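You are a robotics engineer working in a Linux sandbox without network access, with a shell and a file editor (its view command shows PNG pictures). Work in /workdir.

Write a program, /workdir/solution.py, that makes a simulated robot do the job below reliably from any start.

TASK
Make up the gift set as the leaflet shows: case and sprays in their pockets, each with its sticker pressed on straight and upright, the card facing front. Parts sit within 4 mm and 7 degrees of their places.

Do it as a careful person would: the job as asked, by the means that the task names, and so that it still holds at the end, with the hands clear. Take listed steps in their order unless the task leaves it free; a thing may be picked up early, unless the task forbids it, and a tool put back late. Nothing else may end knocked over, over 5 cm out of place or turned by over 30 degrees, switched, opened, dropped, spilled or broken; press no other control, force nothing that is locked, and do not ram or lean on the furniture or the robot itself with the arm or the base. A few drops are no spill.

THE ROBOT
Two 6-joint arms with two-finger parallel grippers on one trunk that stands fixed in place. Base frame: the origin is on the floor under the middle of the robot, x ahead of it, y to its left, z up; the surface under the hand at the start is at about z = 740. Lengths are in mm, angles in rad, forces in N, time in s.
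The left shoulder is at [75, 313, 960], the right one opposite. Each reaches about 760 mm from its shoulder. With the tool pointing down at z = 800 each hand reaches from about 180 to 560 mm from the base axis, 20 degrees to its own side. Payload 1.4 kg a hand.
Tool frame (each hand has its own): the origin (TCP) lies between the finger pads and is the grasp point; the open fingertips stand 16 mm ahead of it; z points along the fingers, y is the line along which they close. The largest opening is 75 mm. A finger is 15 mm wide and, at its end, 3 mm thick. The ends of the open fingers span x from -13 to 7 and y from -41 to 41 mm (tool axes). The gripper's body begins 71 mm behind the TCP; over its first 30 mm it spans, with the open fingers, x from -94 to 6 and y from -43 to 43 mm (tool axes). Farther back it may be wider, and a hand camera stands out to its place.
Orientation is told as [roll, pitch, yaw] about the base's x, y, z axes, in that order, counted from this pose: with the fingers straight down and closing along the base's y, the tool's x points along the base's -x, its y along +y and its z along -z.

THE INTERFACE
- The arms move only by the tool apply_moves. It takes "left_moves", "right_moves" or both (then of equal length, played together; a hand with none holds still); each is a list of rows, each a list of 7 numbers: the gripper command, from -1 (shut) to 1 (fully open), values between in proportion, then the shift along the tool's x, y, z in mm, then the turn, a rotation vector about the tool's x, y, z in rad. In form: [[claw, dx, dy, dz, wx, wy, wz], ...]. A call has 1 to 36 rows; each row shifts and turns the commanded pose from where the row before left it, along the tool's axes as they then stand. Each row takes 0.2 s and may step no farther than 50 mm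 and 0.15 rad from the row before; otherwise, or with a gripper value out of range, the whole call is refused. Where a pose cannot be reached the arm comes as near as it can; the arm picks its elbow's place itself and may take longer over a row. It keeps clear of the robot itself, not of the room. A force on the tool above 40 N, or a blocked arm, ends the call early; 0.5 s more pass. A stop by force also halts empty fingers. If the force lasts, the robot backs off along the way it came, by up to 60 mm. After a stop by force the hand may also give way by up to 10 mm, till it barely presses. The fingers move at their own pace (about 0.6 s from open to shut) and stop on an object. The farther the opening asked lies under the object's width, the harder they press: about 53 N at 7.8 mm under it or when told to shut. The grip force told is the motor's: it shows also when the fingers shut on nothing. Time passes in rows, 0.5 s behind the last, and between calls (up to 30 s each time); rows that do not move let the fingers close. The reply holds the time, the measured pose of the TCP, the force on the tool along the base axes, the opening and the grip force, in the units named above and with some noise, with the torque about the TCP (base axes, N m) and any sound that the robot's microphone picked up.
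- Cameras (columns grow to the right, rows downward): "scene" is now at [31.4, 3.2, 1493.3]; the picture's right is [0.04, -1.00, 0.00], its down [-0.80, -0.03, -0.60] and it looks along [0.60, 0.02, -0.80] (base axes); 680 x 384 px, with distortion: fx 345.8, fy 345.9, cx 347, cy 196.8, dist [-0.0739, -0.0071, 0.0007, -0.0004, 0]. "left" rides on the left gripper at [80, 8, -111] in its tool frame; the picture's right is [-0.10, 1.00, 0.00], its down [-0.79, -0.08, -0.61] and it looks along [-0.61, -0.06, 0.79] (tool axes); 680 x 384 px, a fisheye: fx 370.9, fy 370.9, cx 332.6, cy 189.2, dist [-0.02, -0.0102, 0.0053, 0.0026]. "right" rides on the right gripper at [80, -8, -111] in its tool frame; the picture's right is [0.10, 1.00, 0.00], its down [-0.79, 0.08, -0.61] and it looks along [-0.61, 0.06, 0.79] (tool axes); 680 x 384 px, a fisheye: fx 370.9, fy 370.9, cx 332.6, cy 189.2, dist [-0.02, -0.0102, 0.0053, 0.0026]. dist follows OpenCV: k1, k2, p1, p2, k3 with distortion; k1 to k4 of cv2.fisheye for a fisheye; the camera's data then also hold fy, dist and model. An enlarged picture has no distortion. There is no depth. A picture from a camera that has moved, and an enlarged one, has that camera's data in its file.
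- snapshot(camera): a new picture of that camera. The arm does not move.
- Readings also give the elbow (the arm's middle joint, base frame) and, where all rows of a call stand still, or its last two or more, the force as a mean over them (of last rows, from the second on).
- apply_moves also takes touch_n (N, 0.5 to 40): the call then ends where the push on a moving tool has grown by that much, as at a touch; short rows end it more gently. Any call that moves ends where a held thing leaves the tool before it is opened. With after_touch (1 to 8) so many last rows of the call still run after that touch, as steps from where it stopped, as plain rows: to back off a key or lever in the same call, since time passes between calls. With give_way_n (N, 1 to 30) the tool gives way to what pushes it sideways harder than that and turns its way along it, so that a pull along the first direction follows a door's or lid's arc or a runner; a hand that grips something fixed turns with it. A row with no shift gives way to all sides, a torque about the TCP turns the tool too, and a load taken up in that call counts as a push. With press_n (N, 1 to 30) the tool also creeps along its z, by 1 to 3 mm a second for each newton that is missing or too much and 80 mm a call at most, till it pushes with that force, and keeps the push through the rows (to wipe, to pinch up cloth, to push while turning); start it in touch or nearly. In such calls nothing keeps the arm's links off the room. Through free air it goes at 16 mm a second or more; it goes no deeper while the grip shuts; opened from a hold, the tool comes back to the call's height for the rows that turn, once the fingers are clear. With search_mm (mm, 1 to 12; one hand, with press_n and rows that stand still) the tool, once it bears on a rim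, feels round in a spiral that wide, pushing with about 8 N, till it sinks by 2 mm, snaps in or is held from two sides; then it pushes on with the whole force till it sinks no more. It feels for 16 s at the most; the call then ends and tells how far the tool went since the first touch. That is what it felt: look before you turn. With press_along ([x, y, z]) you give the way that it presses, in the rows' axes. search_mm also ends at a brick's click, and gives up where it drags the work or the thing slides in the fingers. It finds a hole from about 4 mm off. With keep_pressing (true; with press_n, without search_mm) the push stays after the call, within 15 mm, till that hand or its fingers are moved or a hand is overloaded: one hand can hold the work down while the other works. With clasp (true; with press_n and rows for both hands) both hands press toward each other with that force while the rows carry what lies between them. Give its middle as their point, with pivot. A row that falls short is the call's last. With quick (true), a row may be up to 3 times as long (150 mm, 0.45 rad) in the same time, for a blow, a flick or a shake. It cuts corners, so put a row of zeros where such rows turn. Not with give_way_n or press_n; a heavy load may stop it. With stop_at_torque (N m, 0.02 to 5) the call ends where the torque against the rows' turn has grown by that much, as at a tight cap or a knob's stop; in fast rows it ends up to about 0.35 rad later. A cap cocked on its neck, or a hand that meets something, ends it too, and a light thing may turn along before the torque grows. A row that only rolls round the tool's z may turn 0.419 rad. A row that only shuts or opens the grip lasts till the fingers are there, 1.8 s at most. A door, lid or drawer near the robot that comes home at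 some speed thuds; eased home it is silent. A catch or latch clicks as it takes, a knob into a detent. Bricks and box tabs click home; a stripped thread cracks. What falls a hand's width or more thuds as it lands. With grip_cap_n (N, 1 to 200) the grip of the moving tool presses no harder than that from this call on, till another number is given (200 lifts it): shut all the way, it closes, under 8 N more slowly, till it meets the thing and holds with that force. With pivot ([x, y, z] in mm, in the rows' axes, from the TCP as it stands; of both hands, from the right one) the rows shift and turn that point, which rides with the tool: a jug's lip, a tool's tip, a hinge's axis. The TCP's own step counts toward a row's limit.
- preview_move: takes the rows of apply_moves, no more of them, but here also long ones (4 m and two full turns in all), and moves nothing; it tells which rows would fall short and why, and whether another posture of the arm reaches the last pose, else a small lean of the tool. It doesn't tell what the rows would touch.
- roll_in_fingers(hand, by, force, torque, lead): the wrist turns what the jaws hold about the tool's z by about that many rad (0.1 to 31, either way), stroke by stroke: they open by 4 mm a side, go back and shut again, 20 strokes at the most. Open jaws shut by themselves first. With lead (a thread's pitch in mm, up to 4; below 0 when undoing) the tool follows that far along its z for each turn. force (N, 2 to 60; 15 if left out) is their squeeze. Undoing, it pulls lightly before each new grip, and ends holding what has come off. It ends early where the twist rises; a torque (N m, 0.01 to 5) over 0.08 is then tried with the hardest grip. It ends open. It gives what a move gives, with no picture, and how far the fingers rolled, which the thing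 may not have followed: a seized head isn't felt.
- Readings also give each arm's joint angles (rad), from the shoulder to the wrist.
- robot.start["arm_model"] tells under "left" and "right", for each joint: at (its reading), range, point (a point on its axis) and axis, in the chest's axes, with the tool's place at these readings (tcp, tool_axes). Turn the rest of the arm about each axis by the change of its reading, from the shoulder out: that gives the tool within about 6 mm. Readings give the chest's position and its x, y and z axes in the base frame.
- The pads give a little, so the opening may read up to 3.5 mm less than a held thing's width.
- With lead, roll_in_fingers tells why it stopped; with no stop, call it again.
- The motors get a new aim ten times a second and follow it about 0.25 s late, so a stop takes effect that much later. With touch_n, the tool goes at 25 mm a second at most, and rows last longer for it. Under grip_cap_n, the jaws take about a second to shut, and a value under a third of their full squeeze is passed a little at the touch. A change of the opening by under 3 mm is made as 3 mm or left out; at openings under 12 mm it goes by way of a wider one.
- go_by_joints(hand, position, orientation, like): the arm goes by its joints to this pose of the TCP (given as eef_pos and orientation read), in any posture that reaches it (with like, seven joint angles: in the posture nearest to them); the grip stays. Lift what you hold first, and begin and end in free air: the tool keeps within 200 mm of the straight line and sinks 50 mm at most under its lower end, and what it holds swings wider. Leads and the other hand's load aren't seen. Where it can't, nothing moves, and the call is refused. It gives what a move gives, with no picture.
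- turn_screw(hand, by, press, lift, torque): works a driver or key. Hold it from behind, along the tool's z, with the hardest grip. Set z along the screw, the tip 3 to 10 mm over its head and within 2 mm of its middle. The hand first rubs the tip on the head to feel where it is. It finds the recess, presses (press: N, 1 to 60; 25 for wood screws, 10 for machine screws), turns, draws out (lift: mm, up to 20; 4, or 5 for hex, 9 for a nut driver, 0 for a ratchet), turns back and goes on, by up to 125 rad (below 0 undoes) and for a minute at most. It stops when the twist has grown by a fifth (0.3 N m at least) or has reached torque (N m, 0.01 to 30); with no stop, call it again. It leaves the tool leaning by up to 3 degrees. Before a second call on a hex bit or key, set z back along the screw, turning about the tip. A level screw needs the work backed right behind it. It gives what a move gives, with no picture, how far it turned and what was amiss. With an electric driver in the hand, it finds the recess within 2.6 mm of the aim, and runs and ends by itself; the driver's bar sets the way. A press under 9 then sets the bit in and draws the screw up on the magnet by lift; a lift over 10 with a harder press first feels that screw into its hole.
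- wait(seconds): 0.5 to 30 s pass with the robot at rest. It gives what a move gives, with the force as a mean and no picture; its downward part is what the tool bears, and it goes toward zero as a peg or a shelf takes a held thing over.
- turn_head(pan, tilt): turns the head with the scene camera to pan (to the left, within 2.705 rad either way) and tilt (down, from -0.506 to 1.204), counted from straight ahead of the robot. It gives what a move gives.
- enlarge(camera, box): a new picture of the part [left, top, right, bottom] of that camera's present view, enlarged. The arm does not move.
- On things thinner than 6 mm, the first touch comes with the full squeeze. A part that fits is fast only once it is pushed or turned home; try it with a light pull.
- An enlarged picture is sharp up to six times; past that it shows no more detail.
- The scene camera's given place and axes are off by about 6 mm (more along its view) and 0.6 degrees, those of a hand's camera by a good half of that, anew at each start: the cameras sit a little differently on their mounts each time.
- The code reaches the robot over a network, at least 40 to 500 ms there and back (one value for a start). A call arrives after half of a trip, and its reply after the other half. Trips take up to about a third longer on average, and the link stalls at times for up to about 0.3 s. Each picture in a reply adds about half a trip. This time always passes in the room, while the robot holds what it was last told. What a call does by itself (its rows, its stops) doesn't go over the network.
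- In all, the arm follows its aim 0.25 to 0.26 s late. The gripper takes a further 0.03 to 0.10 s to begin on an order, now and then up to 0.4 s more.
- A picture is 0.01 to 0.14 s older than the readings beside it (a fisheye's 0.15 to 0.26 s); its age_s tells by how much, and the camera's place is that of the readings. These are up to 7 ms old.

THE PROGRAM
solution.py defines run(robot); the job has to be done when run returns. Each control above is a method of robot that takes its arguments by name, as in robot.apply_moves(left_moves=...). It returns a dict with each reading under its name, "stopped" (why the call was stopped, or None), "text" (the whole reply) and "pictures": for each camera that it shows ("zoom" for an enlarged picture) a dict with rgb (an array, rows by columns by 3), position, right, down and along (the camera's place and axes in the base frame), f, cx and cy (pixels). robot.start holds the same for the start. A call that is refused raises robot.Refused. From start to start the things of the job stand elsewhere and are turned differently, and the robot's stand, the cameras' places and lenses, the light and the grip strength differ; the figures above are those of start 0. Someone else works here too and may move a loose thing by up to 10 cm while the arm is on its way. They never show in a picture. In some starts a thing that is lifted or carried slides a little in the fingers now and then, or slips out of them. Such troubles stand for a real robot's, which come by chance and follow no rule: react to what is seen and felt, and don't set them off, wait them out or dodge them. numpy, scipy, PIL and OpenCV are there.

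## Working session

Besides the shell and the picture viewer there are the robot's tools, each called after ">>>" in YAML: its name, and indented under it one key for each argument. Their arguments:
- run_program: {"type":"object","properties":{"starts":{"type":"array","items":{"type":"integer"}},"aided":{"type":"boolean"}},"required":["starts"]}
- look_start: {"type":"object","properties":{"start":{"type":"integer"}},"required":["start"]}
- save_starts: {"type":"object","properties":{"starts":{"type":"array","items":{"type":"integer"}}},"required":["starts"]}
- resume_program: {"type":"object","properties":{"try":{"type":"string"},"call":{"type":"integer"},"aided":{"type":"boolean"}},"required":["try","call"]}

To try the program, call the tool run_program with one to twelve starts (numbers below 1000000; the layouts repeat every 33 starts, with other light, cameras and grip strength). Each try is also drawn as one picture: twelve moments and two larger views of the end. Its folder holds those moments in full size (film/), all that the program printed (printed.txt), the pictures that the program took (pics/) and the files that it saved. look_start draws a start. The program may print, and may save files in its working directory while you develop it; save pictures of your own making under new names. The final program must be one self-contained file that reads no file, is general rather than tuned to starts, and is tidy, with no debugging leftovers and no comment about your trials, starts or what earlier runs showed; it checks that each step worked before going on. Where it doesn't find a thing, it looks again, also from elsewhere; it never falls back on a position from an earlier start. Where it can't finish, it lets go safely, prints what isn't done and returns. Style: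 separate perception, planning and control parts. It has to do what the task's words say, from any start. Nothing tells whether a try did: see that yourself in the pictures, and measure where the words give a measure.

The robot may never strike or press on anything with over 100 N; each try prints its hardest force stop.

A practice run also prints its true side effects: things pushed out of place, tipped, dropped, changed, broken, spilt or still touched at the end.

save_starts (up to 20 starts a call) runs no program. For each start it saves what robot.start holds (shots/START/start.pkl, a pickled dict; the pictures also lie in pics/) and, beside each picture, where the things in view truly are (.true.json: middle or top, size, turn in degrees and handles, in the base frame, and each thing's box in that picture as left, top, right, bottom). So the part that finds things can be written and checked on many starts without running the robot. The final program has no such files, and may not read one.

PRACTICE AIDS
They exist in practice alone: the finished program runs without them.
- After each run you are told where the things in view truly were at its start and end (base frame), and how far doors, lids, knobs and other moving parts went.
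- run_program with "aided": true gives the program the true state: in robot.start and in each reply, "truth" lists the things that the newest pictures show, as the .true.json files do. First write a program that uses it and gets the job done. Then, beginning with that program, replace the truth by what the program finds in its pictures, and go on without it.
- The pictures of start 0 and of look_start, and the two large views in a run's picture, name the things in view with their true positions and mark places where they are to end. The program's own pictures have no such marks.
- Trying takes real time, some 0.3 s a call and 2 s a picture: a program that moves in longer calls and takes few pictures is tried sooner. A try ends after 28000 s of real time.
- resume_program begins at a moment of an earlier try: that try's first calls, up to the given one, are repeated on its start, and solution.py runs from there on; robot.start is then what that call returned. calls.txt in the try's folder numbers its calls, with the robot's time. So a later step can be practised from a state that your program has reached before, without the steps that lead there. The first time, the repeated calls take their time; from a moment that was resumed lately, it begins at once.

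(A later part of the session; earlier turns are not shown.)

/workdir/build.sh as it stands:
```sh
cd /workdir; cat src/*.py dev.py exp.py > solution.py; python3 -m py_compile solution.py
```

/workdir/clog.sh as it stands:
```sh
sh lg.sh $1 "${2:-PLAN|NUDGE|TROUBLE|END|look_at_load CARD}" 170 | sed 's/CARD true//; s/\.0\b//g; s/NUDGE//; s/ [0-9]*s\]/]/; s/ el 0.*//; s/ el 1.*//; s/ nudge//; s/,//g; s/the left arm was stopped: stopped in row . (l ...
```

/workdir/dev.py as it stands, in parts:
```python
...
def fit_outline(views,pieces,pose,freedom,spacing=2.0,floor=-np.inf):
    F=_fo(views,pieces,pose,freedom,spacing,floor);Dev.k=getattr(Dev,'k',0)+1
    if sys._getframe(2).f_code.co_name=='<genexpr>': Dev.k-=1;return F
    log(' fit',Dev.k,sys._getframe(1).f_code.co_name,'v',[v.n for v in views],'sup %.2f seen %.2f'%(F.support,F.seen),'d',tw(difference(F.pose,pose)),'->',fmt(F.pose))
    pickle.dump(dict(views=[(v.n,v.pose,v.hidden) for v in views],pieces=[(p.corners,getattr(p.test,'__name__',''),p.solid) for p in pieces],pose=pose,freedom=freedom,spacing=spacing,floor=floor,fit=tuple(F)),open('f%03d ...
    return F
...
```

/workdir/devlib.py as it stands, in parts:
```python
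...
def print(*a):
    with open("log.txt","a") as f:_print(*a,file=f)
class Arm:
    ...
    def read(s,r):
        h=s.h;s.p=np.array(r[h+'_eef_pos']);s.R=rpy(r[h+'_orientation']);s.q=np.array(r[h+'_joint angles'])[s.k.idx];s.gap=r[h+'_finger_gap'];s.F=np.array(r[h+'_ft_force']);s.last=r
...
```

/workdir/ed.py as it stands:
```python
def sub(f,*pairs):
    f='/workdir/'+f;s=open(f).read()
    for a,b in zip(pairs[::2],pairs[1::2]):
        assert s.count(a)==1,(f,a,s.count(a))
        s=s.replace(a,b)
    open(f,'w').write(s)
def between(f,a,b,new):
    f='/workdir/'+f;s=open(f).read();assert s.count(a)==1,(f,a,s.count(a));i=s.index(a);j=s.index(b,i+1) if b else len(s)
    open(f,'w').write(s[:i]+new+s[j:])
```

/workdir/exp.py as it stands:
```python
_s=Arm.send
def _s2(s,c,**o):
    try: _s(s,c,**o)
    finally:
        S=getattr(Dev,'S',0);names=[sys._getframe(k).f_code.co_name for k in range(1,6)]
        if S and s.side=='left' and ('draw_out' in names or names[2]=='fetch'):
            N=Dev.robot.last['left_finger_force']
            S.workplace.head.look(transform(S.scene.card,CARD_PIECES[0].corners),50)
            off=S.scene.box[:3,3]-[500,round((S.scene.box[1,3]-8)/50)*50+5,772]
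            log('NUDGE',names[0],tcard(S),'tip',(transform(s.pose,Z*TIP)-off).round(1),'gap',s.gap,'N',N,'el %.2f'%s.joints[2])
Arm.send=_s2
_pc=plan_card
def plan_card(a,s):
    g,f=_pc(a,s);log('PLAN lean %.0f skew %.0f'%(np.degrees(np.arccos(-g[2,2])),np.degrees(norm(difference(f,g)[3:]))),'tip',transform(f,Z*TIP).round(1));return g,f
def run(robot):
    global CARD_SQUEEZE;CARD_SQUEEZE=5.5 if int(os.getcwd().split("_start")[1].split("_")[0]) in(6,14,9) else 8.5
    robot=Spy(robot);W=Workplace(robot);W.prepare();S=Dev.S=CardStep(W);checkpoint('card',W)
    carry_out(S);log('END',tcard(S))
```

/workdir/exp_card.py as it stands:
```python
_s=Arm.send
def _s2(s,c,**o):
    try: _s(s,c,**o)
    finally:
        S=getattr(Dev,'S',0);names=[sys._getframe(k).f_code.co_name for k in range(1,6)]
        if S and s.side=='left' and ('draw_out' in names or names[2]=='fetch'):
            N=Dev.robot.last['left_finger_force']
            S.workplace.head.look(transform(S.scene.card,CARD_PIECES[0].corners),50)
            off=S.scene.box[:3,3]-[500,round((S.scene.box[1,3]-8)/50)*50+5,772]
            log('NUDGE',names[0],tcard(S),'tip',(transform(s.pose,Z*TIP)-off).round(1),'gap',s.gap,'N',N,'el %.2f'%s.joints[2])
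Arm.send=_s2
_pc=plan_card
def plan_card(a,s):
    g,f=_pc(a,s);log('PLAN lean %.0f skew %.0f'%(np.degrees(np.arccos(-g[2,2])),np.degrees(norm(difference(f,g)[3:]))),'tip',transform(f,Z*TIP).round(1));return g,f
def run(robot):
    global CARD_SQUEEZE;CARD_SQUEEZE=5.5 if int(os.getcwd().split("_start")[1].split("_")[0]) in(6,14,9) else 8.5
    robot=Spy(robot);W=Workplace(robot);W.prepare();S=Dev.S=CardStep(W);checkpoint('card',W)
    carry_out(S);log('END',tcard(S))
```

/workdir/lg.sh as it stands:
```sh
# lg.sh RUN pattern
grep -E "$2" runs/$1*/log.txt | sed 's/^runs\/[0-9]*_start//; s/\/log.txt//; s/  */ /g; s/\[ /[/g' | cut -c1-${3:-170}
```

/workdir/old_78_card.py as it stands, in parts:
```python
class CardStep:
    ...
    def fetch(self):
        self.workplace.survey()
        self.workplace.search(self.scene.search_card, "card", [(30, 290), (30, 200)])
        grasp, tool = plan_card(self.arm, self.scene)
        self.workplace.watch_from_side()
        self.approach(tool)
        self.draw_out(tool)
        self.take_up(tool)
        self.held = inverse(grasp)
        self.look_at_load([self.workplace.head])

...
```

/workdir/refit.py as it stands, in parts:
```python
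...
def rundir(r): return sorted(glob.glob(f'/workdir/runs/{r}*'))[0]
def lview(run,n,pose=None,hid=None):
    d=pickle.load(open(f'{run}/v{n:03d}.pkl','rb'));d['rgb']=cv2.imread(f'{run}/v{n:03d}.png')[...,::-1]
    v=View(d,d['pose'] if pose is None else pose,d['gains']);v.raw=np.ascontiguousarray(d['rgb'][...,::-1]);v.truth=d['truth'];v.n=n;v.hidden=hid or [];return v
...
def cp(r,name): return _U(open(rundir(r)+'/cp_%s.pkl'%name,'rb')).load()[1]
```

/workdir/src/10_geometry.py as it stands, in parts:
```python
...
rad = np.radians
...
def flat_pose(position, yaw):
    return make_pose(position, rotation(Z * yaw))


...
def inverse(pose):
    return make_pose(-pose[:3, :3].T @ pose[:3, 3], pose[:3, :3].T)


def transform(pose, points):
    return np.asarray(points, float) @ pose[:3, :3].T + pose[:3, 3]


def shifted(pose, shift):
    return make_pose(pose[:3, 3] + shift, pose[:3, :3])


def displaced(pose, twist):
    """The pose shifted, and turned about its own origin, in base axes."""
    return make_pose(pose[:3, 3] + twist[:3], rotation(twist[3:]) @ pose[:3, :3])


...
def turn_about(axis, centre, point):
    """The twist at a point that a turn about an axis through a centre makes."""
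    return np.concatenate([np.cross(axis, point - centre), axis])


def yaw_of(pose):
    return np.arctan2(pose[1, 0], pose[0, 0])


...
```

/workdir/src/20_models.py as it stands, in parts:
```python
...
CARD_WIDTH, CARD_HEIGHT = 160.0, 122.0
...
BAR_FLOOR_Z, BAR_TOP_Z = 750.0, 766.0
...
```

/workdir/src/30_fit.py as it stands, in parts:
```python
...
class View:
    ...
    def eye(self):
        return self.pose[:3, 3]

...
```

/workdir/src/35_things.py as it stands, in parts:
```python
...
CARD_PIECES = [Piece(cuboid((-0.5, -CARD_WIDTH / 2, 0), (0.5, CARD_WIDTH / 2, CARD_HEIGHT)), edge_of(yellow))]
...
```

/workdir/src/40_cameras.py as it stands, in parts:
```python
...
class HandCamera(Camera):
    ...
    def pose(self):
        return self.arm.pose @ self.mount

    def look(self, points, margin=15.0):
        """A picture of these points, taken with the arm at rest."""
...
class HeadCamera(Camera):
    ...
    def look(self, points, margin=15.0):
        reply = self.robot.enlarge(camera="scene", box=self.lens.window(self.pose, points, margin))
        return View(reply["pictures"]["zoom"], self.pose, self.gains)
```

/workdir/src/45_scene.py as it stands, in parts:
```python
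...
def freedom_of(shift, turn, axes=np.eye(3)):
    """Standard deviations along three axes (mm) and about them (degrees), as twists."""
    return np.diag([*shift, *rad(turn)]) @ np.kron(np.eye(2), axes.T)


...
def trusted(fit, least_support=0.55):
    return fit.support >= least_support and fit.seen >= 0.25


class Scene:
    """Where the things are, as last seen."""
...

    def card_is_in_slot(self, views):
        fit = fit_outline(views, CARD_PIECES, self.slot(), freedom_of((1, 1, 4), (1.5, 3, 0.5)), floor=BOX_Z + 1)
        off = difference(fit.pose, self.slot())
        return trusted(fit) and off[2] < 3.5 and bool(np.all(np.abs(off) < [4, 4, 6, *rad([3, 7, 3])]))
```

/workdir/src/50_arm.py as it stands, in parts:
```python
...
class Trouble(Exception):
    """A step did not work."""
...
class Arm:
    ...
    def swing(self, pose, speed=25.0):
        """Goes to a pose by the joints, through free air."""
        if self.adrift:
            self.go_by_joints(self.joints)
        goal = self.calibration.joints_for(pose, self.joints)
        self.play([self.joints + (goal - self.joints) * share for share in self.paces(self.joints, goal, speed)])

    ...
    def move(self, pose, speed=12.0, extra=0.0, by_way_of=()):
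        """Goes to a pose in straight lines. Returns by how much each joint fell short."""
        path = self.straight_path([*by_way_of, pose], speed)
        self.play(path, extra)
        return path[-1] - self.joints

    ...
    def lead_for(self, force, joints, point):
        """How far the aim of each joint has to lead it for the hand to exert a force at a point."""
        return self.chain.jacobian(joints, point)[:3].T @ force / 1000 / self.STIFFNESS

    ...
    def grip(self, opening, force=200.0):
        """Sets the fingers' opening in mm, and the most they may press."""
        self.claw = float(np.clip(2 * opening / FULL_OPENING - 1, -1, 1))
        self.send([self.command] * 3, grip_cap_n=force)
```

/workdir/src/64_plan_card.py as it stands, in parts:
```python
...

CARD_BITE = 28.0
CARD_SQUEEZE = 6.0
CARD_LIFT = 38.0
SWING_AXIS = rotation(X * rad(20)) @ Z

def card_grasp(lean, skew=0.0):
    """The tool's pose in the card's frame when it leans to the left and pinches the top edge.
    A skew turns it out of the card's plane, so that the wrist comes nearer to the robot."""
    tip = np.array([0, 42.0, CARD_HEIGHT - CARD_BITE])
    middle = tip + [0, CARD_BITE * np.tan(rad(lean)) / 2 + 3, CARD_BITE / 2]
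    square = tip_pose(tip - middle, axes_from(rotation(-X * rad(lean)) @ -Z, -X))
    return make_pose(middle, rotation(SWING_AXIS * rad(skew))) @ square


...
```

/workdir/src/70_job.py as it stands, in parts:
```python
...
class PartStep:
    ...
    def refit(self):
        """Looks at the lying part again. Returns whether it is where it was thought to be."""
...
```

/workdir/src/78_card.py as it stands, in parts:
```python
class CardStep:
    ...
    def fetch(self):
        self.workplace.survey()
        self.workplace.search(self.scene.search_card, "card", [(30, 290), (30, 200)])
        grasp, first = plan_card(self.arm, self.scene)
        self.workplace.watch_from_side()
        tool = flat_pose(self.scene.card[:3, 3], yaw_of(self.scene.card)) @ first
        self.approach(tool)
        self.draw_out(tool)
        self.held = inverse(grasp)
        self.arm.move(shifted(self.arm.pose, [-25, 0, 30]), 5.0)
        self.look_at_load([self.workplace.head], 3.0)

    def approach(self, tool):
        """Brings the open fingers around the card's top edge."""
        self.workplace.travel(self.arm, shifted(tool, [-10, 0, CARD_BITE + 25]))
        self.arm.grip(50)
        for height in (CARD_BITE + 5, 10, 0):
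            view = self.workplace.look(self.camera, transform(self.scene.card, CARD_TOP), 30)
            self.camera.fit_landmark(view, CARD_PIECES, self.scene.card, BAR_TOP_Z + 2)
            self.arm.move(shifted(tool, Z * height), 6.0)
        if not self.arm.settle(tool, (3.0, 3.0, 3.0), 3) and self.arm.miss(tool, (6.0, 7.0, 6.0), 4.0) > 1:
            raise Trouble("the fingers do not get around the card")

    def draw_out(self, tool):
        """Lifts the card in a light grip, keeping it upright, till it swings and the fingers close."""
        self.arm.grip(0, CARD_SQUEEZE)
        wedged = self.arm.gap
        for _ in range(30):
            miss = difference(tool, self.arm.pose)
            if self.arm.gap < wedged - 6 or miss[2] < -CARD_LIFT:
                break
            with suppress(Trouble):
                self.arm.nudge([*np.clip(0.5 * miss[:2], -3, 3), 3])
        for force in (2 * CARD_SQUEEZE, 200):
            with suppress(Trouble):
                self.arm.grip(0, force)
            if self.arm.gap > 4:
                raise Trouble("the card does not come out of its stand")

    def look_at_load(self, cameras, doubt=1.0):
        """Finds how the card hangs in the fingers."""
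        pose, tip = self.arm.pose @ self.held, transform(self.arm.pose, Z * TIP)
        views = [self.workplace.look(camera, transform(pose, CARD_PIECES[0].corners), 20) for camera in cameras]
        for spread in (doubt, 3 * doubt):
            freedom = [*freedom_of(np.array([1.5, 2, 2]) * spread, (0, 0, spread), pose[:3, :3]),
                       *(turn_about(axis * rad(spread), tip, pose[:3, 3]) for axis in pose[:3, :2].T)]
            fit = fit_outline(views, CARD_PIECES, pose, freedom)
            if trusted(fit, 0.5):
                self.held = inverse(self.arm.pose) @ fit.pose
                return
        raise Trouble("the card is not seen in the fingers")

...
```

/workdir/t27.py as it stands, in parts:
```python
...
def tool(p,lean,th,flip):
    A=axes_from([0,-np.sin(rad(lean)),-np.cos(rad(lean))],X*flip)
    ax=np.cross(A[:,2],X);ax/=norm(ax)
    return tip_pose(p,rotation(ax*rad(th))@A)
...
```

>>> run_program:
  starts: [6,14,9,5,10,13]
  aided: true

```text
start 6: the program ran to its end; ended at 159 s after 130 calls; force stops 0; side effects: none; picture: runs/056_start6/film.png
truly, at the start (base frame, mm): yellow mask case middle [490.0, 142.0, 759.0], turned -88.0 degrees; pink pocket spray middle [499.0, 297.0, 765.0], turned -95.0 degrees; blue pocket spray middle [496.0, 219.0, 765.0], turned -86.0 degrees; navy sticker middle [556.0, -310.0, 814.0], turned -90.0 degrees; green sticker middle [543.0, -370.0, 814.0], turned -90.0 degrees; orange sticker middle [543.0, -250.0, 814.0], turned -90.0 degrees; yellow greeting card middle [627.0, 240.0, 811.0], turned -90.0 degrees; gift box middle [500.0, -45.0, 760.0], turned -90.0 degrees; sticker peel block middle [572.0, -310.0, 781.0], turned -90.0 degrees; gift set board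 middle [545.0, -45.0, 753.0], turned -90.0 degrees
truly, at the end (base frame, mm): yellow mask case middle [490.0, 142.0, 759.0], turned -88.0 degrees; pink pocket spray middle [499.0, 297.0, 765.0], turned -95.0 degrees; blue pocket spray middle [496.0, 219.0, 765.0], turned -86.0 degrees; navy sticker middle [556.0, -310.0, 814.0], turned -90.0 degrees; green sticker middle [543.0, -370.0, 814.0], turned -90.0 degrees; orange sticker middle [543.0, -250.0, 814.0], turned -90.0 degrees; yellow greeting card middle [643.0, 268.0, 766.0], turned -78.0 degrees; gift box middle [500.0, -45.0, 760.0], turned -90.0 degrees; gift set board middle [545.0, -45.0, 753.0], turned -90.0 degrees; sticker peel block middle [572.0, -310.0, 781.0], turned -90.0 degrees; gift set leaflet middle [827.0, -71.0, 873.0], turned -88.0 degrees
Gave up on 'the card in its slot': the card was not found.

start 14: the program ran to its end; ended at 136 s after 109 calls; force stops 0; side effects: none; picture: runs/056_start14/film.png
truly, at the start (base frame, mm): yellow mask case middle [490.0, 242.0, 759.0], turned -88.0 degrees; pink pocket spray middle [514.0, 420.0, 765.0], turned 20.0 degrees; blue pocket spray middle [496.0, 319.0, 765.0], turned -86.0 degrees; navy sticker middle [556.0, -210.0, 814.0], turned -90.0 degrees; green sticker middle [543.0, -270.0, 814.0], turned -90.0 degrees; orange sticker middle [543.0, -150.0, 814.0], turned -90.0 degrees; yellow greeting card middle [628.0, 340.0, 811.0], turned -90.0 degrees; pen pot middle [-15.0, 680.0, 799.0], turned 180.0 degrees; sticker peel block middle [572.0, -210.0, 781.0], turned -90.0 degrees
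truly, at the end (base frame, mm): yellow mask case middle [490.0, 242.0, 759.0], turned -88.0 degrees; pink pocket spray middle [514.0, 420.0, 765.0], turned 20.0 degrees; blue pocket spray middle [496.0, 319.0, 765.0], turned -86.0 degrees; navy sticker middle [556.0, -210.0, 814.0], turned -90.0 degrees; green sticker middle [543.0, -270.0, 814.0], turned -90.0 degrees; orange sticker middle [543.0, -150.0, 814.0], turned -90.0 degrees; yellow greeting card middle [562.0, 56.0, 814.0], turned -90.0 degrees; sticker peel block middle [572.0, -210.0, 781.0], turned -90.0 degrees; gift box middle [500.0, 55.0, 760.0], turned -90.0 degrees; gift set board middle [545.0, 55.0, 753.0], turned -90.0 degrees; pen pot middle [-15.0, 680.0, 799.0], turned 180.0 degrees; gift set leaflet middle [816.0, -6.0, 873.0], turned -87.0 degrees

start 9: the program ran to its end; ended at 155 s after 133 calls; force stops 0; side effects: none; picture: runs/056_start9/film.png
truly, at the start (base frame, mm): yellow mask case middle [490.0, 192.0, 759.0], turned -88.0 degrees; pink pocket spray middle [499.0, 347.0, 765.0], turned -95.0 degrees; blue pocket spray middle [496.0, 269.0, 765.0], turned -86.0 degrees; navy sticker middle [556.0, -260.0, 814.0], turned -90.0 degrees; green sticker middle [543.0, -320.0, 814.0], turned -90.0 degrees; orange sticker middle [543.0, -200.0, 814.0], turned -90.0 degrees; yellow greeting card middle [628.0, 290.0, 811.0], turned -90.0 degrees; pen pot middle [-15.0, 630.0, 799.0], turned 180.0 degrees; sticker peel block middle [572.0, -260.0, 781.0], turned -90.0 degrees
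truly, at the end (base frame, mm): yellow mask case middle [490.0, 192.0, 759.0], turned -88.0 degrees; pink pocket spray middle [500.0, 347.0, 765.0], turned -95.0 degrees; blue pocket spray middle [496.0, 269.0, 765.0], turned -86.0 degrees; navy sticker middle [556.0, -260.0, 814.0], turned -90.0 degrees; green sticker middle [543.0, -320.0, 814.0], turned -90.0 degrees; orange sticker middle [543.0, -200.0, 814.0], turned -90.0 degrees; yellow greeting card middle [567.0, 3.0, 814.0], turned -90.0 degrees; sticker peel block middle [572.0, -260.0, 781.0], turned -90.0 degrees; gift box middle [500.0, 4.0, 760.0], turned -90.0 degrees; gift set board middle [545.0, 5.0, 753.0], turned -90.0 degrees; pen pot middle [-15.0, 630.0, 799.0], turned 180.0 degrees

start 5: the program ran to its end; ended at 153 s after 113 calls; force stops 0; side effects: none; picture: runs/056_start5/film.png
truly, at the start (base frame, mm): yellow mask case middle [490.0, 142.0, 759.0], turned -88.0 degrees; pink pocket spray middle [503.0, 337.0, 765.0], turned 28.0 degrees; blue pocket spray middle [496.0, 219.0, 765.0], turned -86.0 degrees; navy sticker middle [556.0, -310.0, 814.0], turned -90.0 degrees; green sticker middle [543.0, -370.0, 814.0], turned -90.0 degrees; orange sticker middle [543.0, -250.0, 814.0], turned -90.0 degrees; yellow greeting card middle [628.0, 240.0, 811.0], turned -90.0 degrees; pen pot middle [-15.0, 580.0, 799.0], turned 180.0 degrees; sticker peel block middle [572.0, -310.0, 781.0], turned -90.0 degrees
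truly, at the end (base frame, mm): yellow mask case middle [490.0, 142.0, 759.0], turned -88.0 degrees; pink pocket spray middle [503.0, 337.0, 765.0], turned 28.0 degrees; blue pocket spray middle [496.0, 219.0, 765.0], turned -86.0 degrees; navy sticker middle [556.0, -310.0, 814.0], turned -90.0 degrees; green sticker middle [543.0, -370.0, 814.0], turned -90.0 degrees; orange sticker middle [543.0, -250.0, 814.0], turned -90.0 degrees; yellow greeting card middle [564.0, -44.0, 814.0], turned -90.0 degrees; sticker peel block middle [572.0, -310.0, 781.0], turned -90.0 degrees; gift box middle [500.0, -45.0, 760.0], turned -90.0 degrees; gift set board middle [545.0, -45.0, 753.0], turned -90.0 degrees; pen pot middle [-15.0, 580.0, 799.0], turned 180.0 degrees; gift set leaflet middle [811.0, -62.0, 873.0], turned -89.0 degrees; marker pen middle [-70.0, 710.0, 759.0], turned -172.0 degrees

start 10: the program ran to its end; ended at 124 s after 108 calls; force stops 0; side effects: none; picture: runs/056_start10/film.png
truly, at the start (base frame, mm): yellow mask case middle [490.0, 242.0, 759.0], turned -88.0 degrees; pink pocket spray middle [470.0, 401.0, 765.0], turned 97.0 degrees; blue pocket spray middle [496.0, 319.0, 765.0], turned -86.0 degrees; navy sticker middle [556.0, -210.0, 814.0], turned -90.0 degrees; green sticker middle [543.0, -270.0, 814.0], turned -90.0 degrees; orange sticker middle [543.0, -150.0, 814.0], turned -90.0 degrees; yellow greeting card middle [628.0, 340.0, 811.0], turned -90.0 degrees; pen pot middle [-15.0, 680.0, 799.0], turned 180.0 degrees; sticker peel block middle [572.0, -210.0, 781.0], turned -90.0 degrees
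truly, at the end (base frame, mm): yellow mask case middle [490.0, 242.0, 759.0], turned -88.0 degrees; pink pocket spray middle [470.0, 401.0, 765.0], turned 97.0 degrees; blue pocket spray middle [496.0, 319.0, 765.0], turned -86.0 degrees; navy sticker middle [556.0, -210.0, 814.0], turned -90.0 degrees; green sticker middle [543.0, -270.0, 814.0], turned -90.0 degrees; orange sticker middle [543.0, -150.0, 814.0], turned -90.0 degrees; yellow greeting card middle [563.0, 56.0, 814.0], turned -89.0 degrees; sticker peel block middle [572.0, -210.0, 781.0], turned -90.0 degrees; gift box middle [500.0, 55.0, 760.0], turned -90.0 degrees; gift set board middle [545.0, 55.0, 753.0], turned -90.0 degrees; pen pot middle [-15.0, 680.0, 799.0], turned 180.0 degrees; gift set leaflet middle [811.0, 48.0, 873.0], turned -88.0 degrees

start 13: the program ran to its end; ended at 135 s after 105 calls; force stops 0; side effects: none; picture: runs/056_start13/film.png
truly, at the start (base frame, mm): yellow mask case middle [490.0, 192.0, 759.0], turned -88.0 degrees; pink pocket spray middle [499.0, 347.0, 765.0], turned -95.0 degrees; blue pocket spray middle [496.0, 269.0, 765.0], turned -86.0 degrees; navy sticker middle [556.0, -260.0, 814.0], turned -90.0 degrees; green sticker middle [543.0, -320.0, 814.0], turned -90.0 degrees; orange sticker middle [543.0, -200.0, 814.0], turned -90.0 degrees; yellow greeting card middle [628.0, 290.0, 811.0], turned -90.0 degrees; pen pot middle [-15.0, 630.0, 799.0], turned 180.0 degrees; sticker peel block middle [572.0, -260.0, 781.0], turned -90.0 degrees
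truly, at the end (base frame, mm): yellow mask case middle [490.0, 192.0, 759.0], turned -88.0 degrees; pink pocket spray middle [500.0, 347.0, 765.0], turned -95.0 degrees; blue pocket spray middle [496.0, 269.0, 765.0], turned -86.0 degrees; navy sticker middle [556.0, -260.0, 814.0], turned -90.0 degrees; green sticker middle [543.0, -320.0, 814.0], turned -90.0 degrees; orange sticker middle [543.0, -200.0, 814.0], turned -90.0 degrees; yellow greeting card middle [563.0, 5.0, 814.0], turned -90.0 degrees; sticker peel block middle [572.0, -260.0, 781.0], turned -90.0 degrees; gift box middle [500.0, 5.0, 760.0], turned -90.0 degrees; gift set board middle [545.0, 5.0, 753.0], turned -90.0 degrees; pen pot middle [-15.0, 630.0, 799.0], turned 180.0 degrees; gift set leaflet middle [815.0, -66.0, 873.0], turned -93.0 degrees
```

```bash
cd /workdir; for s in 6 14 9 5 10 13; do sh clog.sh 056_start$s 'PLAN|TROUBLE|END'; sh clog.sh 056_start$s 'NUDGE' | awk 'NR==1{print} {a[NR]=$0} END{for(i=NR-5;i<=NR;i++)print a[i]}'; sh clog.sh 056_start$s 'look_at_load CARD' | head -1; done
```

```text
[43] PLAN lean 52 skew 24 tip [9.9 44. 94.7]
[99] TROUBLE the held thing left the tool
[104] TROUBLE the card is not seen in the fingers
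[117] TROUBLE the card was not found
[128] TROUBLE the card was not found
[130] END  [643 268 766] yaw 12 tilt 72
[60]  grip  [631 240 811] yaw 0 tilt 0 tip [640.9 284.6 842.6] gap 20 N 3.8
[92]   [628 235 833] yaw 4 tilt 8 tip [638.1 279.8 868.8] gap 14.1 N 5.3
[94]   [628 235 833] yaw 4 tilt 7 tip [640.9 280.5 871.8] gap 14.1 N 5
[96]   [628 236 836] yaw 6 tilt 9 tip [639.5 279.7 870.4] gap 14.1 N 3.8
[98]   [630 239 838] yaw 13 tilt 8 tip [644. 280.7 877.3] gap 13.3 N 0.1
[100]  grip  [643 268 766] yaw 12 tilt 72 tip [646.7 280.9 900.9] gap 0 N 7.8
[102]  grip  [643 268 766] yaw 12 tilt 72 tip [647.4 281.1 902.9] gap 0 N 7.8
[42] PLAN lean 31 skew 30 tip [7.8 44. 94.7]
[84] TROUBLE the held thing left the tool
[109] END  [562 56 814] yaw 0 tilt 0
[59]  grip  [626 339 811] yaw 0 tilt 5 tip [633.2 382.2 839.3] gap 22.3 N 9.4
[79]   [627 339 826] yaw 1 tilt 3 tip [636.3 382.9 858.3] gap 21.2 N 3.9
[81]   [625 338 830] yaw 4 tilt 3 tip [631.7 381.4 862.5] gap 18.3 N 7
[83]   [626 338 830] yaw 5 tilt 4 tip [632.7 381.8 862.8] gap 18.3 N 6.6
[85]   [640 349 827] yaw 29 tilt 11 tip [638. 379.1 882.9] gap 4.1 N 5.1
[87]  grip  [659 359 824] yaw 29 tilt 8 tip [639.8 379.8 885.3] gap 0.3 N 54.7
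[89]  grip  [659 359 824] yaw 29 tilt 8 tip [639.9 379.9 885.3] gap 0.3 N 54.9
[91] look_at_load  [639 359 849] yaw 29 tilt 9 bel [639.1 359.1 848.7] [3.6 -8.8 28. ] tip in card [1.5 31.9 122. ]
[42] PLAN lean 37 skew 26 tip [7.7 43.7 94.6]
[87] TROUBLE the held thing left the tool
[112] TROUBLE the card does not go into its slot
[133] END  [567 3 814] yaw 0 tilt 4
[60]  grip  [627 290 811] yaw 0 tilt 3 tip [631.5 334.6 844.3] gap 18.4 N 5.7
[82]   [629 288 827] yaw 1 tilt 4 tip [633.9 333.2 864.6] gap 17.3 N 4.8
[84]   [629 288 827] yaw 1 tilt 4 tip [633.8 333.2 864.8] gap 17.3 N 4.3
[86]   [629 288 831] yaw 4 tilt 7 tip [634.3 333. 869.7] gap 17 N 4.1
[88]   [670 297 820] yaw 25 tilt 12 tip [642.6 335.7 882.5] gap 0.8 N 21.8
[90]  grip  [670 297 820] yaw 25 tilt 12 tip [642.2 335.6 881.7] gap 0.8 N 21.3
[92]  grip  [670 297 820] yaw 25 tilt 12 tip [642.7 335.8 882.6] gap 0.8 N 21.3
[94] look_at_load  [644 301 848] yaw 25 tilt 12 bel [642. 302.3 847.4] [8.3 -9.4 24.3] tip in card [1.8 50.1 116.1]
[43] PLAN lean 40 skew 20 tip [6.4 43.1 94.4]
[83] TROUBLE the held thing left the tool
[113] END  [564 -44 814] yaw 0 tilt 2
[60]  grip  [629 240 811] yaw 0 tilt 2 tip [630.2 280.9 841.2] gap 15.5 N 6.6
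[78]   [630 240 821] yaw 0 tilt 1 tip [632.3 283.1 851.7] gap 14 N 7.3
[80]   [630 240 822] yaw 0 tilt 1 tip [633.1 283.3 853.8] gap 14 N 7
[82]   [630 240 826] yaw 1 tilt 1 tip [632.4 283.6 857. ] gap 13.7 N 5.5
[84]   [671 253 808] yaw 18 tilt 15 tip [642.9 285.4 871.8] gap 0.4 N 11
[86]  grip  [670 253 808] yaw 18 tilt 15 tip [643. 285.5 871.9] gap 0.4 N 10.8
[88]  grip  [670 253 808] yaw 18 tilt 15 tip [643.1 285.5 872. ] gap 0.4 N 10.8
[90] look_at_load  [640 257 831] yaw 18 tilt 9 bel [637.4 258. 831.9] [2.9 -8.9 18. ] tip in card [-0.3 36.5 125.7]
[42] PLAN lean 31 skew 28 tip [7.3 43.7 94.6]
[108] END  [563 56 814] yaw 1 tilt 0
[61]  grip  [626 340 811] yaw 0 tilt 4 tip [633.7 381.2 846.3] gap 20.6 N 6.3
[77]   [627 340 819] yaw 0 tilt 3 tip [636.3 383.5 855.9] gap 18.9 N 5.3
[79]   [627 340 820] yaw 0 tilt 3 tip [636. 383.4 857.3] gap 18.9 N 4.9
[81]   [627 339 828] yaw 3 tilt 2 tip [636.2 383.6 864.6] gap 18.7 N 4.1
[83]   [642 350 825] yaw 27 tilt 14 tip [641.2 385.7 872.6] gap 11.4 N 0.1
[85]  grip  [661 358 828] yaw 27 tilt 9 tip [644.1 386.7 878.3] gap 0.9 N 19.5
[87]  grip  [661 358 828] yaw 27 tilt 9 tip [644.1 386.7 878.4] gap 0.9 N 19.5
[89] look_at_load  [638 361 854] yaw 27 tilt 8 bel [638.7 360.8 854.1] [0.6 -9.1 26.4] tip in card [1.5 32.7 111.5]
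[42] PLAN lean 34 skew 24 tip [6.7 43.3 94.5]
[105] END  [563 5 814] yaw 0 tilt 0
[56]  grip  [626 289 811] yaw 0 tilt 4 tip [629.2 331.7 839.2] gap 17.2 N 11
[72]   [628 290 818] yaw 0 tilt 2 tip [632.6 333.4 848.6] gap 16.3 N 7.3
[74]   [628 290 821] yaw 0 tilt 2 tip [632.3 333.5 851.1] gap 16.3 N 6.7
[76]   [628 290 824] yaw 0 tilt 2 tip [632.6 333.6 854.8] gap 16.3 N 6.1
[78]   [660 301 823] yaw 22 tilt 8 tip [642.2 334.5 864.9] gap 0.7 N 37.2
[80]  grip  [660 301 823] yaw 22 tilt 8 tip [642.5 334.6 864.9] gap 0.7 N 36.8
[82]  grip  [660 301 823] yaw 22 tilt 8 tip [642.4 334.6 864.9] gap 0.7 N 36.6
[84] look_at_load  [636 307 851] yaw 22 tilt 8 bel [633.7 308.3 851.6] [2.8 -8.2 21.9] tip in card [1.7 33.5 99.2]
```

```bash
cd /workdir
python3 - <<'E'
from ed import *
between('src/78_card.py','    def draw_out','    def look_at_load','''    def draw_out(self, tool):
        """Lifts the card in a light grip till it begins to swing. The fingers stay open enough
        for it to come to rest on top of the stand."""
        self.arm.grip(0, CARD_SQUEEZE)
        self.arm.grip(self.arm.gap - 7, CARD_SQUEEZE)
        lead = self.arm.lead_for(X * CARD_SQUEEZE / 4, self.arm.joints, transform(self.scene.card, CARD_CORNER))
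        for height in range(20, int(CARD_LIFT) + 1, 5):
            with suppress(Trouble):
                self.arm.move(shifted(tool, Z * height), 3.0, lead)
            view = self.workplace.look(self.workplace.head, transform(self.scene.card, CARD_PIECES[0].corners), 50)
            if self.scene.card_has_swung(view, self.arm.pose[2, 3] - tool[2, 3]):
                break

    def take_up(self, tool):
        """Takes a deep bite of the card that stands loose between the fingers, and lifts it."""
        with suppress(Trouble):
            self.arm.move(shifted(tool, [-10, 0, 10]), 4.0)
        for force in (12.0, 200.0):
            with suppress(Trouble):
                self.arm.grip(0, force)
            if self.arm.gap > 4:
                raise Trouble("the card does not come out of its stand")
        self.arm.move(shifted(tool, [-20, 0, 40]), 5.0)

''')
sub('src/78_card.py','''        self.held = inverse(grasp)
        self.arm.move(shifted(self.arm.pose, [-25, 0, 30]), 5.0)
''','''        self.take_up(tool)
        self.held = inverse(grasp)
''','self.arm.grip(50)','self.arm.grip(54)')
sub('src/64_plan_card.py','CARD_BITE = 28.0\nCARD_SQUEEZE = 6.0\nCARD_LIFT = 38.0\n','CARD_BITE = 34.0\nCARD_SQUEEZE = 4.0\nCARD_LIFT = 40.0\nCARD_CORNER = np.array([0, -CARD_WIDTH / 2, 0])\n','[0, 42.0, CARD','[0, 36.0, CARD')
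sub('src/45_scene.py','    def card_is_in_slot','''    def card_has_swung(self, view, rise):
        """Whether the card that was lifted by about so much has turned out of line with its stand."""
        stand = flat_pose(self.card[:3, 3], yaw_of(self.card))
        middle = transform(stand, Z * CARD_HEIGHT / 2)
        freedom = [*freedom_of((5, 5, 6), (0, 0, 0))[:3], *(turn_about(axis * rad(7), middle, stand[:3, 3]) for axis in (X, Y, Z))]
        fit = fit_outline([view], CARD_PIECES, displaced(stand, [0, 0, 0.7 * rise, 0, 0, rad(5)]), freedom, floor=BAR_TOP_Z + 6)
        return trusted(fit) and yaw_of(fit.pose) - yaw_of(stand) > rad(7)

    def card_is_in_slot''')
sub('exp_card.py','5.5 if','3.0 if','else 8.5','else 5.0',"('draw_out' in names or names[2]=='fetch')","('draw_out' in names or 'take_up' in names)")
E
cp exp_card.py exp.py; sh build.sh; cat >> exp_card.py <<'E'
_chs=Scene.card_has_swung
E
python3 - <<'E'
exec(open('/workdir/refit.py').read())
W=cp('056_start9','card');run=rundir('056_start9')
import glob
for f in sorted(glob.glob(run+'/v*.pkl'))[30:52]:
    n=int(f[-7:-4]);v=lview(run,n);t=[x for k,x in v.truth.items() if 'card' in k][0]
    if v.eye[2]>1300 and 811<t['centre'][2]<850 and t['centre'][1]>280: print(n,t['centre'],t['yaw']+90,W.scene.card_has_swung(v,t['centre'][2]-805))
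E
```

```text
36 [627.0, 290.0, 812.0] 0.0 False
37 [628.0, 290.0, 814.0] 0.0 False
38 [628.0, 290.0, 816.0] 0.0 False
39 [628.0, 290.0, 818.0] 0.0 False
40 [628.0, 290.0, 819.0] 0.0 False
41 [628.0, 290.0, 819.0] 0.0 False
42 [628.0, 290.0, 819.0] 0.0 False
43 [628.0, 288.0, 823.0] 0.0 False
44 [629.0, 288.0, 827.0] 1.0 False
45 [629.0, 288.0, 827.0] 1.0 False
46 [629.0, 288.0, 831.0] 4.0 False
47 [670.0, 297.0, 820.0] 25.0 False
48 [670.0, 297.0, 820.0] 25.0 False
49 [670.0, 297.0, 820.0] 25.0 False
50 [644.0, 301.0, 848.0] 25.0 True
```

```bash
cd /workdir; python3 - <<'E'
from ed import *
sub('src/45_scene.py','def card_has_swung','def card_is_in_line','has turned out of line with its stand','is still seen in line with its stand','yaw_of(stand) > rad(7)','yaw_of(stand) < rad(7)','0, 0, rad(5)]','0, 0, rad(3)]')
sub('src/78_card.py','if self.scene.card_has_swung(','if not self.scene.card_is_in_line(')
sub('exp_card.py','_chs=Scene.card_has_swung\n','')
E
cp exp_card.py exp.py; sh build.sh
```

```text
(no output)
```

>>> run_program:
  starts: [6,14,9,5,10,13]
  aided: true

```text
start 6: the program ran to its end; ended at 145 s after 107 calls; force stops 0; side effects: none; picture: runs/057_start6/film.png
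truly, at the start (base frame, mm): yellow mask case middle [490.0, 142.0, 759.0], turned -88.0 degrees; pink pocket spray middle [499.0, 297.0, 765.0], turned -95.0 degrees; blue pocket spray middle [496.0, 219.0, 765.0], turned -86.0 degrees; navy sticker middle [556.0, -310.0, 814.0], turned -90.0 degrees; green sticker middle [543.0, -370.0, 814.0], turned -90.0 degrees; orange sticker middle [543.0, -250.0, 814.0], turned -90.0 degrees; yellow greeting card middle [627.0, 240.0, 811.0], turned -90.0 degrees; gift box middle [500.0, -45.0, 760.0], turned -90.0 degrees; sticker peel block middle [572.0, -310.0, 781.0], turned -90.0 degrees; gift set board middle [545.0, -45.0, 753.0], turned -90.0 degrees
truly, at the end (base frame, mm): yellow mask case middle [490.0, 142.0, 759.0], turned -88.0 degrees; pink pocket spray middle [499.0, 297.0, 765.0], turned -95.0 degrees; blue pocket spray middle [496.0, 219.0, 765.0], turned -86.0 degrees; navy sticker middle [556.0, -310.0, 814.0], turned -90.0 degrees; green sticker middle [543.0, -370.0, 814.0], turned -90.0 degrees; orange sticker middle [543.0, -250.0, 814.0], turned -90.0 degrees; yellow greeting card middle [562.0, -45.0, 814.0], turned -90.0 degrees; sticker peel block middle [572.0, -310.0, 781.0], turned -90.0 degrees; gift box middle [499.0, -45.0, 760.0], turned -90.0 degrees; gift set board middle [545.0, -45.0, 753.0], turned -90.0 degrees; gift set leaflet middle [827.0, -71.0, 873.0], turned -88.0 degrees

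start 14: the program ran to its end; ended at 150 s after 105 calls; force stops 0; side effects: none; picture: runs/057_start14/film.png
truly, at the start (base frame, mm): yellow mask case middle [490.0, 242.0, 759.0], turned -88.0 degrees; pink pocket spray middle [514.0, 420.0, 765.0], turned 20.0 degrees; blue pocket spray middle [496.0, 319.0, 765.0], turned -86.0 degrees; navy sticker middle [556.0, -210.0, 814.0], turned -90.0 degrees; green sticker middle [543.0, -270.0, 814.0], turned -90.0 degrees; orange sticker middle [543.0, -150.0, 814.0], turned -90.0 degrees; yellow greeting card middle [628.0, 340.0, 811.0], turned -90.0 degrees; pen pot middle [-15.0, 680.0, 799.0], turned 180.0 degrees; sticker peel block middle [572.0, -210.0, 781.0], turned -90.0 degrees
truly, at the end (base frame, mm): yellow mask case middle [490.0, 242.0, 759.0], turned -88.0 degrees; pink pocket spray middle [514.0, 420.0, 765.0], turned 20.0 degrees; blue pocket spray middle [496.0, 319.0, 765.0], turned -86.0 degrees; navy sticker middle [556.0, -210.0, 814.0], turned -90.0 degrees; green sticker middle [543.0, -270.0, 814.0], turned -90.0 degrees; orange sticker middle [543.0, -150.0, 814.0], turned -90.0 degrees; yellow greeting card middle [644.0, 357.0, 765.0], turned -77.0 degrees; gift box middle [500.0, 55.0, 760.0], turned -90.0 degrees; gift set board middle [545.0, 55.0, 753.0], turned -90.0 degrees; sticker peel block middle [572.0, -210.0, 781.0], turned -90.0 degrees
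Gave up on 'the card in its slot': the card was not found.

start 9: the program ran to its end; ended at 148 s after 108 calls; force stops 0; side effects: none; picture: runs/057_start9/film.png
truly, at the start (base frame, mm): yellow mask case middle [490.0, 192.0, 759.0], turned -88.0 degrees; pink pocket spray middle [499.0, 347.0, 765.0], turned -95.0 degrees; blue pocket spray middle [496.0, 269.0, 765.0], turned -86.0 degrees; navy sticker middle [556.0, -260.0, 814.0], turned -90.0 degrees; green sticker middle [543.0, -320.0, 814.0], turned -90.0 degrees; orange sticker middle [543.0, -200.0, 814.0], turned -90.0 degrees; yellow greeting card middle [628.0, 290.0, 811.0], turned -90.0 degrees; pen pot middle [-15.0, 630.0, 799.0], turned 180.0 degrees; sticker peel block middle [572.0, -260.0, 781.0], turned -90.0 degrees
truly, at the end (base frame, mm): yellow mask case middle [490.0, 192.0, 759.0], turned -88.0 degrees; pink pocket spray middle [500.0, 347.0, 765.0], turned -95.0 degrees; blue pocket spray middle [496.0, 269.0, 765.0], turned -86.0 degrees; navy sticker middle [556.0, -260.0, 814.0], turned -90.0 degrees; green sticker middle [543.0, -320.0, 814.0], turned -90.0 degrees; orange sticker middle [543.0, -200.0, 814.0], turned -90.0 degrees; yellow greeting card middle [647.0, 303.0, 764.0], turned -83.0 degrees; gift box middle [500.0, 5.0, 760.0], turned -90.0 degrees; gift set board middle [545.0, 5.0, 753.0], turned -90.0 degrees; sticker peel block middle [572.0, -260.0, 781.0], turned -90.0 degrees; gift set leaflet middle [817.0, 76.0, 873.0], turned -89.0 degrees
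Gave up on 'the card in its slot': the card was not found.

start 5: the program ran to its end; ended at 144 s after 100 calls; force stops 0; side effects: none; picture: runs/057_start5/film.png
truly, at the start (base frame, mm): yellow mask case middle [490.0, 142.0, 759.0], turned -88.0 degrees; pink pocket spray middle [503.0, 337.0, 765.0], turned 28.0 degrees; blue pocket spray middle [496.0, 219.0, 765.0], turned -86.0 degrees; navy sticker middle [556.0, -310.0, 814.0], turned -90.0 degrees; green sticker middle [543.0, -370.0, 814.0], turned -90.0 degrees; orange sticker middle [543.0, -250.0, 814.0], turned -90.0 degrees; yellow greeting card middle [628.0, 240.0, 811.0], turned -90.0 degrees; pen pot middle [-15.0, 580.0, 799.0], turned 180.0 degrees; sticker peel block middle [572.0, -310.0, 781.0], turned -90.0 degrees
truly, at the end (base frame, mm): yellow mask case middle [490.0, 142.0, 759.0], turned -88.0 degrees; pink pocket spray middle [503.0, 337.0, 765.0], turned 28.0 degrees; blue pocket spray middle [496.0, 219.0, 765.0], turned -86.0 degrees; navy sticker middle [556.0, -310.0, 814.0], turned -90.0 degrees; green sticker middle [543.0, -370.0, 814.0], turned -90.0 degrees; orange sticker middle [543.0, -250.0, 814.0], turned -90.0 degrees; yellow greeting card middle [566.0, -45.0, 814.0], turned -90.0 degrees; sticker peel block middle [572.0, -310.0, 781.0], turned -90.0 degrees; gift box middle [500.0, -45.0, 760.0], turned -90.0 degrees; gift set board middle [545.0, -45.0, 753.0], turned -90.0 degrees; pen pot middle [-15.0, 580.0, 799.0], turned 180.0 degrees; gift set leaflet middle [811.0, -62.0, 873.0], turned -89.0 degrees; marker pen middle [-70.0, 710.0, 759.0], turned -172.0 degrees

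start 10: the program ran to its end; ended at 129 s after 104 calls; force stops 0; side effects: none; picture: runs/057_start10/film.png
truly, at the start (base frame, mm): yellow mask case middle [490.0, 242.0, 759.0], turned -88.0 degrees; pink pocket spray middle [470.0, 401.0, 765.0], turned 97.0 degrees; blue pocket spray middle [496.0, 319.0, 765.0], turned -86.0 degrees; navy sticker middle [556.0, -210.0, 814.0], turned -90.0 degrees; green sticker middle [543.0, -270.0, 814.0], turned -90.0 degrees; orange sticker middle [543.0, -150.0, 814.0], turned -90.0 degrees; yellow greeting card middle [628.0, 340.0, 811.0], turned -90.0 degrees; pen pot middle [-15.0, 680.0, 799.0], turned 180.0 degrees; sticker peel block middle [572.0, -210.0, 781.0], turned -90.0 degrees
truly, at the end (base frame, mm): yellow mask case middle [490.0, 242.0, 759.0], turned -88.0 degrees; pink pocket spray middle [470.0, 401.0, 765.0], turned 97.0 degrees; blue pocket spray middle [496.0, 319.0, 765.0], turned -86.0 degrees; navy sticker middle [556.0, -210.0, 814.0], turned -90.0 degrees; green sticker middle [543.0, -270.0, 814.0], turned -90.0 degrees; orange sticker middle [543.0, -150.0, 814.0], turned -90.0 degrees; yellow greeting card middle [563.0, 56.0, 814.0], turned -89.0 degrees; sticker peel block middle [572.0, -210.0, 781.0], turned -90.0 degrees; gift box middle [500.0, 55.0, 760.0], turned -90.0 degrees; gift set board middle [545.0, 55.0, 753.0], turned -90.0 degrees; pen pot middle [-15.0, 680.0, 799.0], turned 180.0 degrees; gift set leaflet middle [811.0, 48.0, 873.0], turned -88.0 degrees

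start 13: the program ran to its end; ended at 128 s after 91 calls; force stops 0; side effects: none; picture: runs/057_start13/film.png
truly, at the start (base frame, mm): yellow mask case middle [490.0, 192.0, 759.0], turned -88.0 degrees; pink pocket spray middle [499.0, 347.0, 765.0], turned -95.0 degrees; blue pocket spray middle [496.0, 269.0, 765.0], turned -86.0 degrees; navy sticker middle [556.0, -260.0, 814.0], turned -90.0 degrees; green sticker middle [543.0, -320.0, 814.0], turned -90.0 degrees; orange sticker middle [543.0, -200.0, 814.0], turned -90.0 degrees; yellow greeting card middle [628.0, 290.0, 811.0], turned -90.0 degrees; pen pot middle [-15.0, 630.0, 799.0], turned 180.0 degrees; sticker peel block middle [572.0, -260.0, 781.0], turned -90.0 degrees
truly, at the end (base frame, mm): yellow mask case middle [490.0, 192.0, 759.0], turned -88.0 degrees; pink pocket spray middle [499.0, 347.0, 765.0], turned -95.0 degrees; blue pocket spray middle [496.0, 269.0, 765.0], turned -86.0 degrees; navy sticker middle [556.0, -260.0, 814.0], turned -90.0 degrees; green sticker middle [543.0, -320.0, 814.0], turned -90.0 degrees; orange sticker middle [543.0, -200.0, 814.0], turned -90.0 degrees; yellow greeting card middle [562.0, 4.0, 814.0], turned -90.0 degrees; sticker peel block middle [572.0, -260.0, 781.0], turned -90.0 degrees; gift box middle [500.0, 5.0, 760.0], turned -90.0 degrees; gift set board middle [545.0, 5.0, 753.0], turned -90.0 degrees; pen pot middle [-15.0, 630.0, 799.0], turned 180.0 degrees; gift set leaflet middle [815.0, -66.0, 873.0], turned -93.0 degrees
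```

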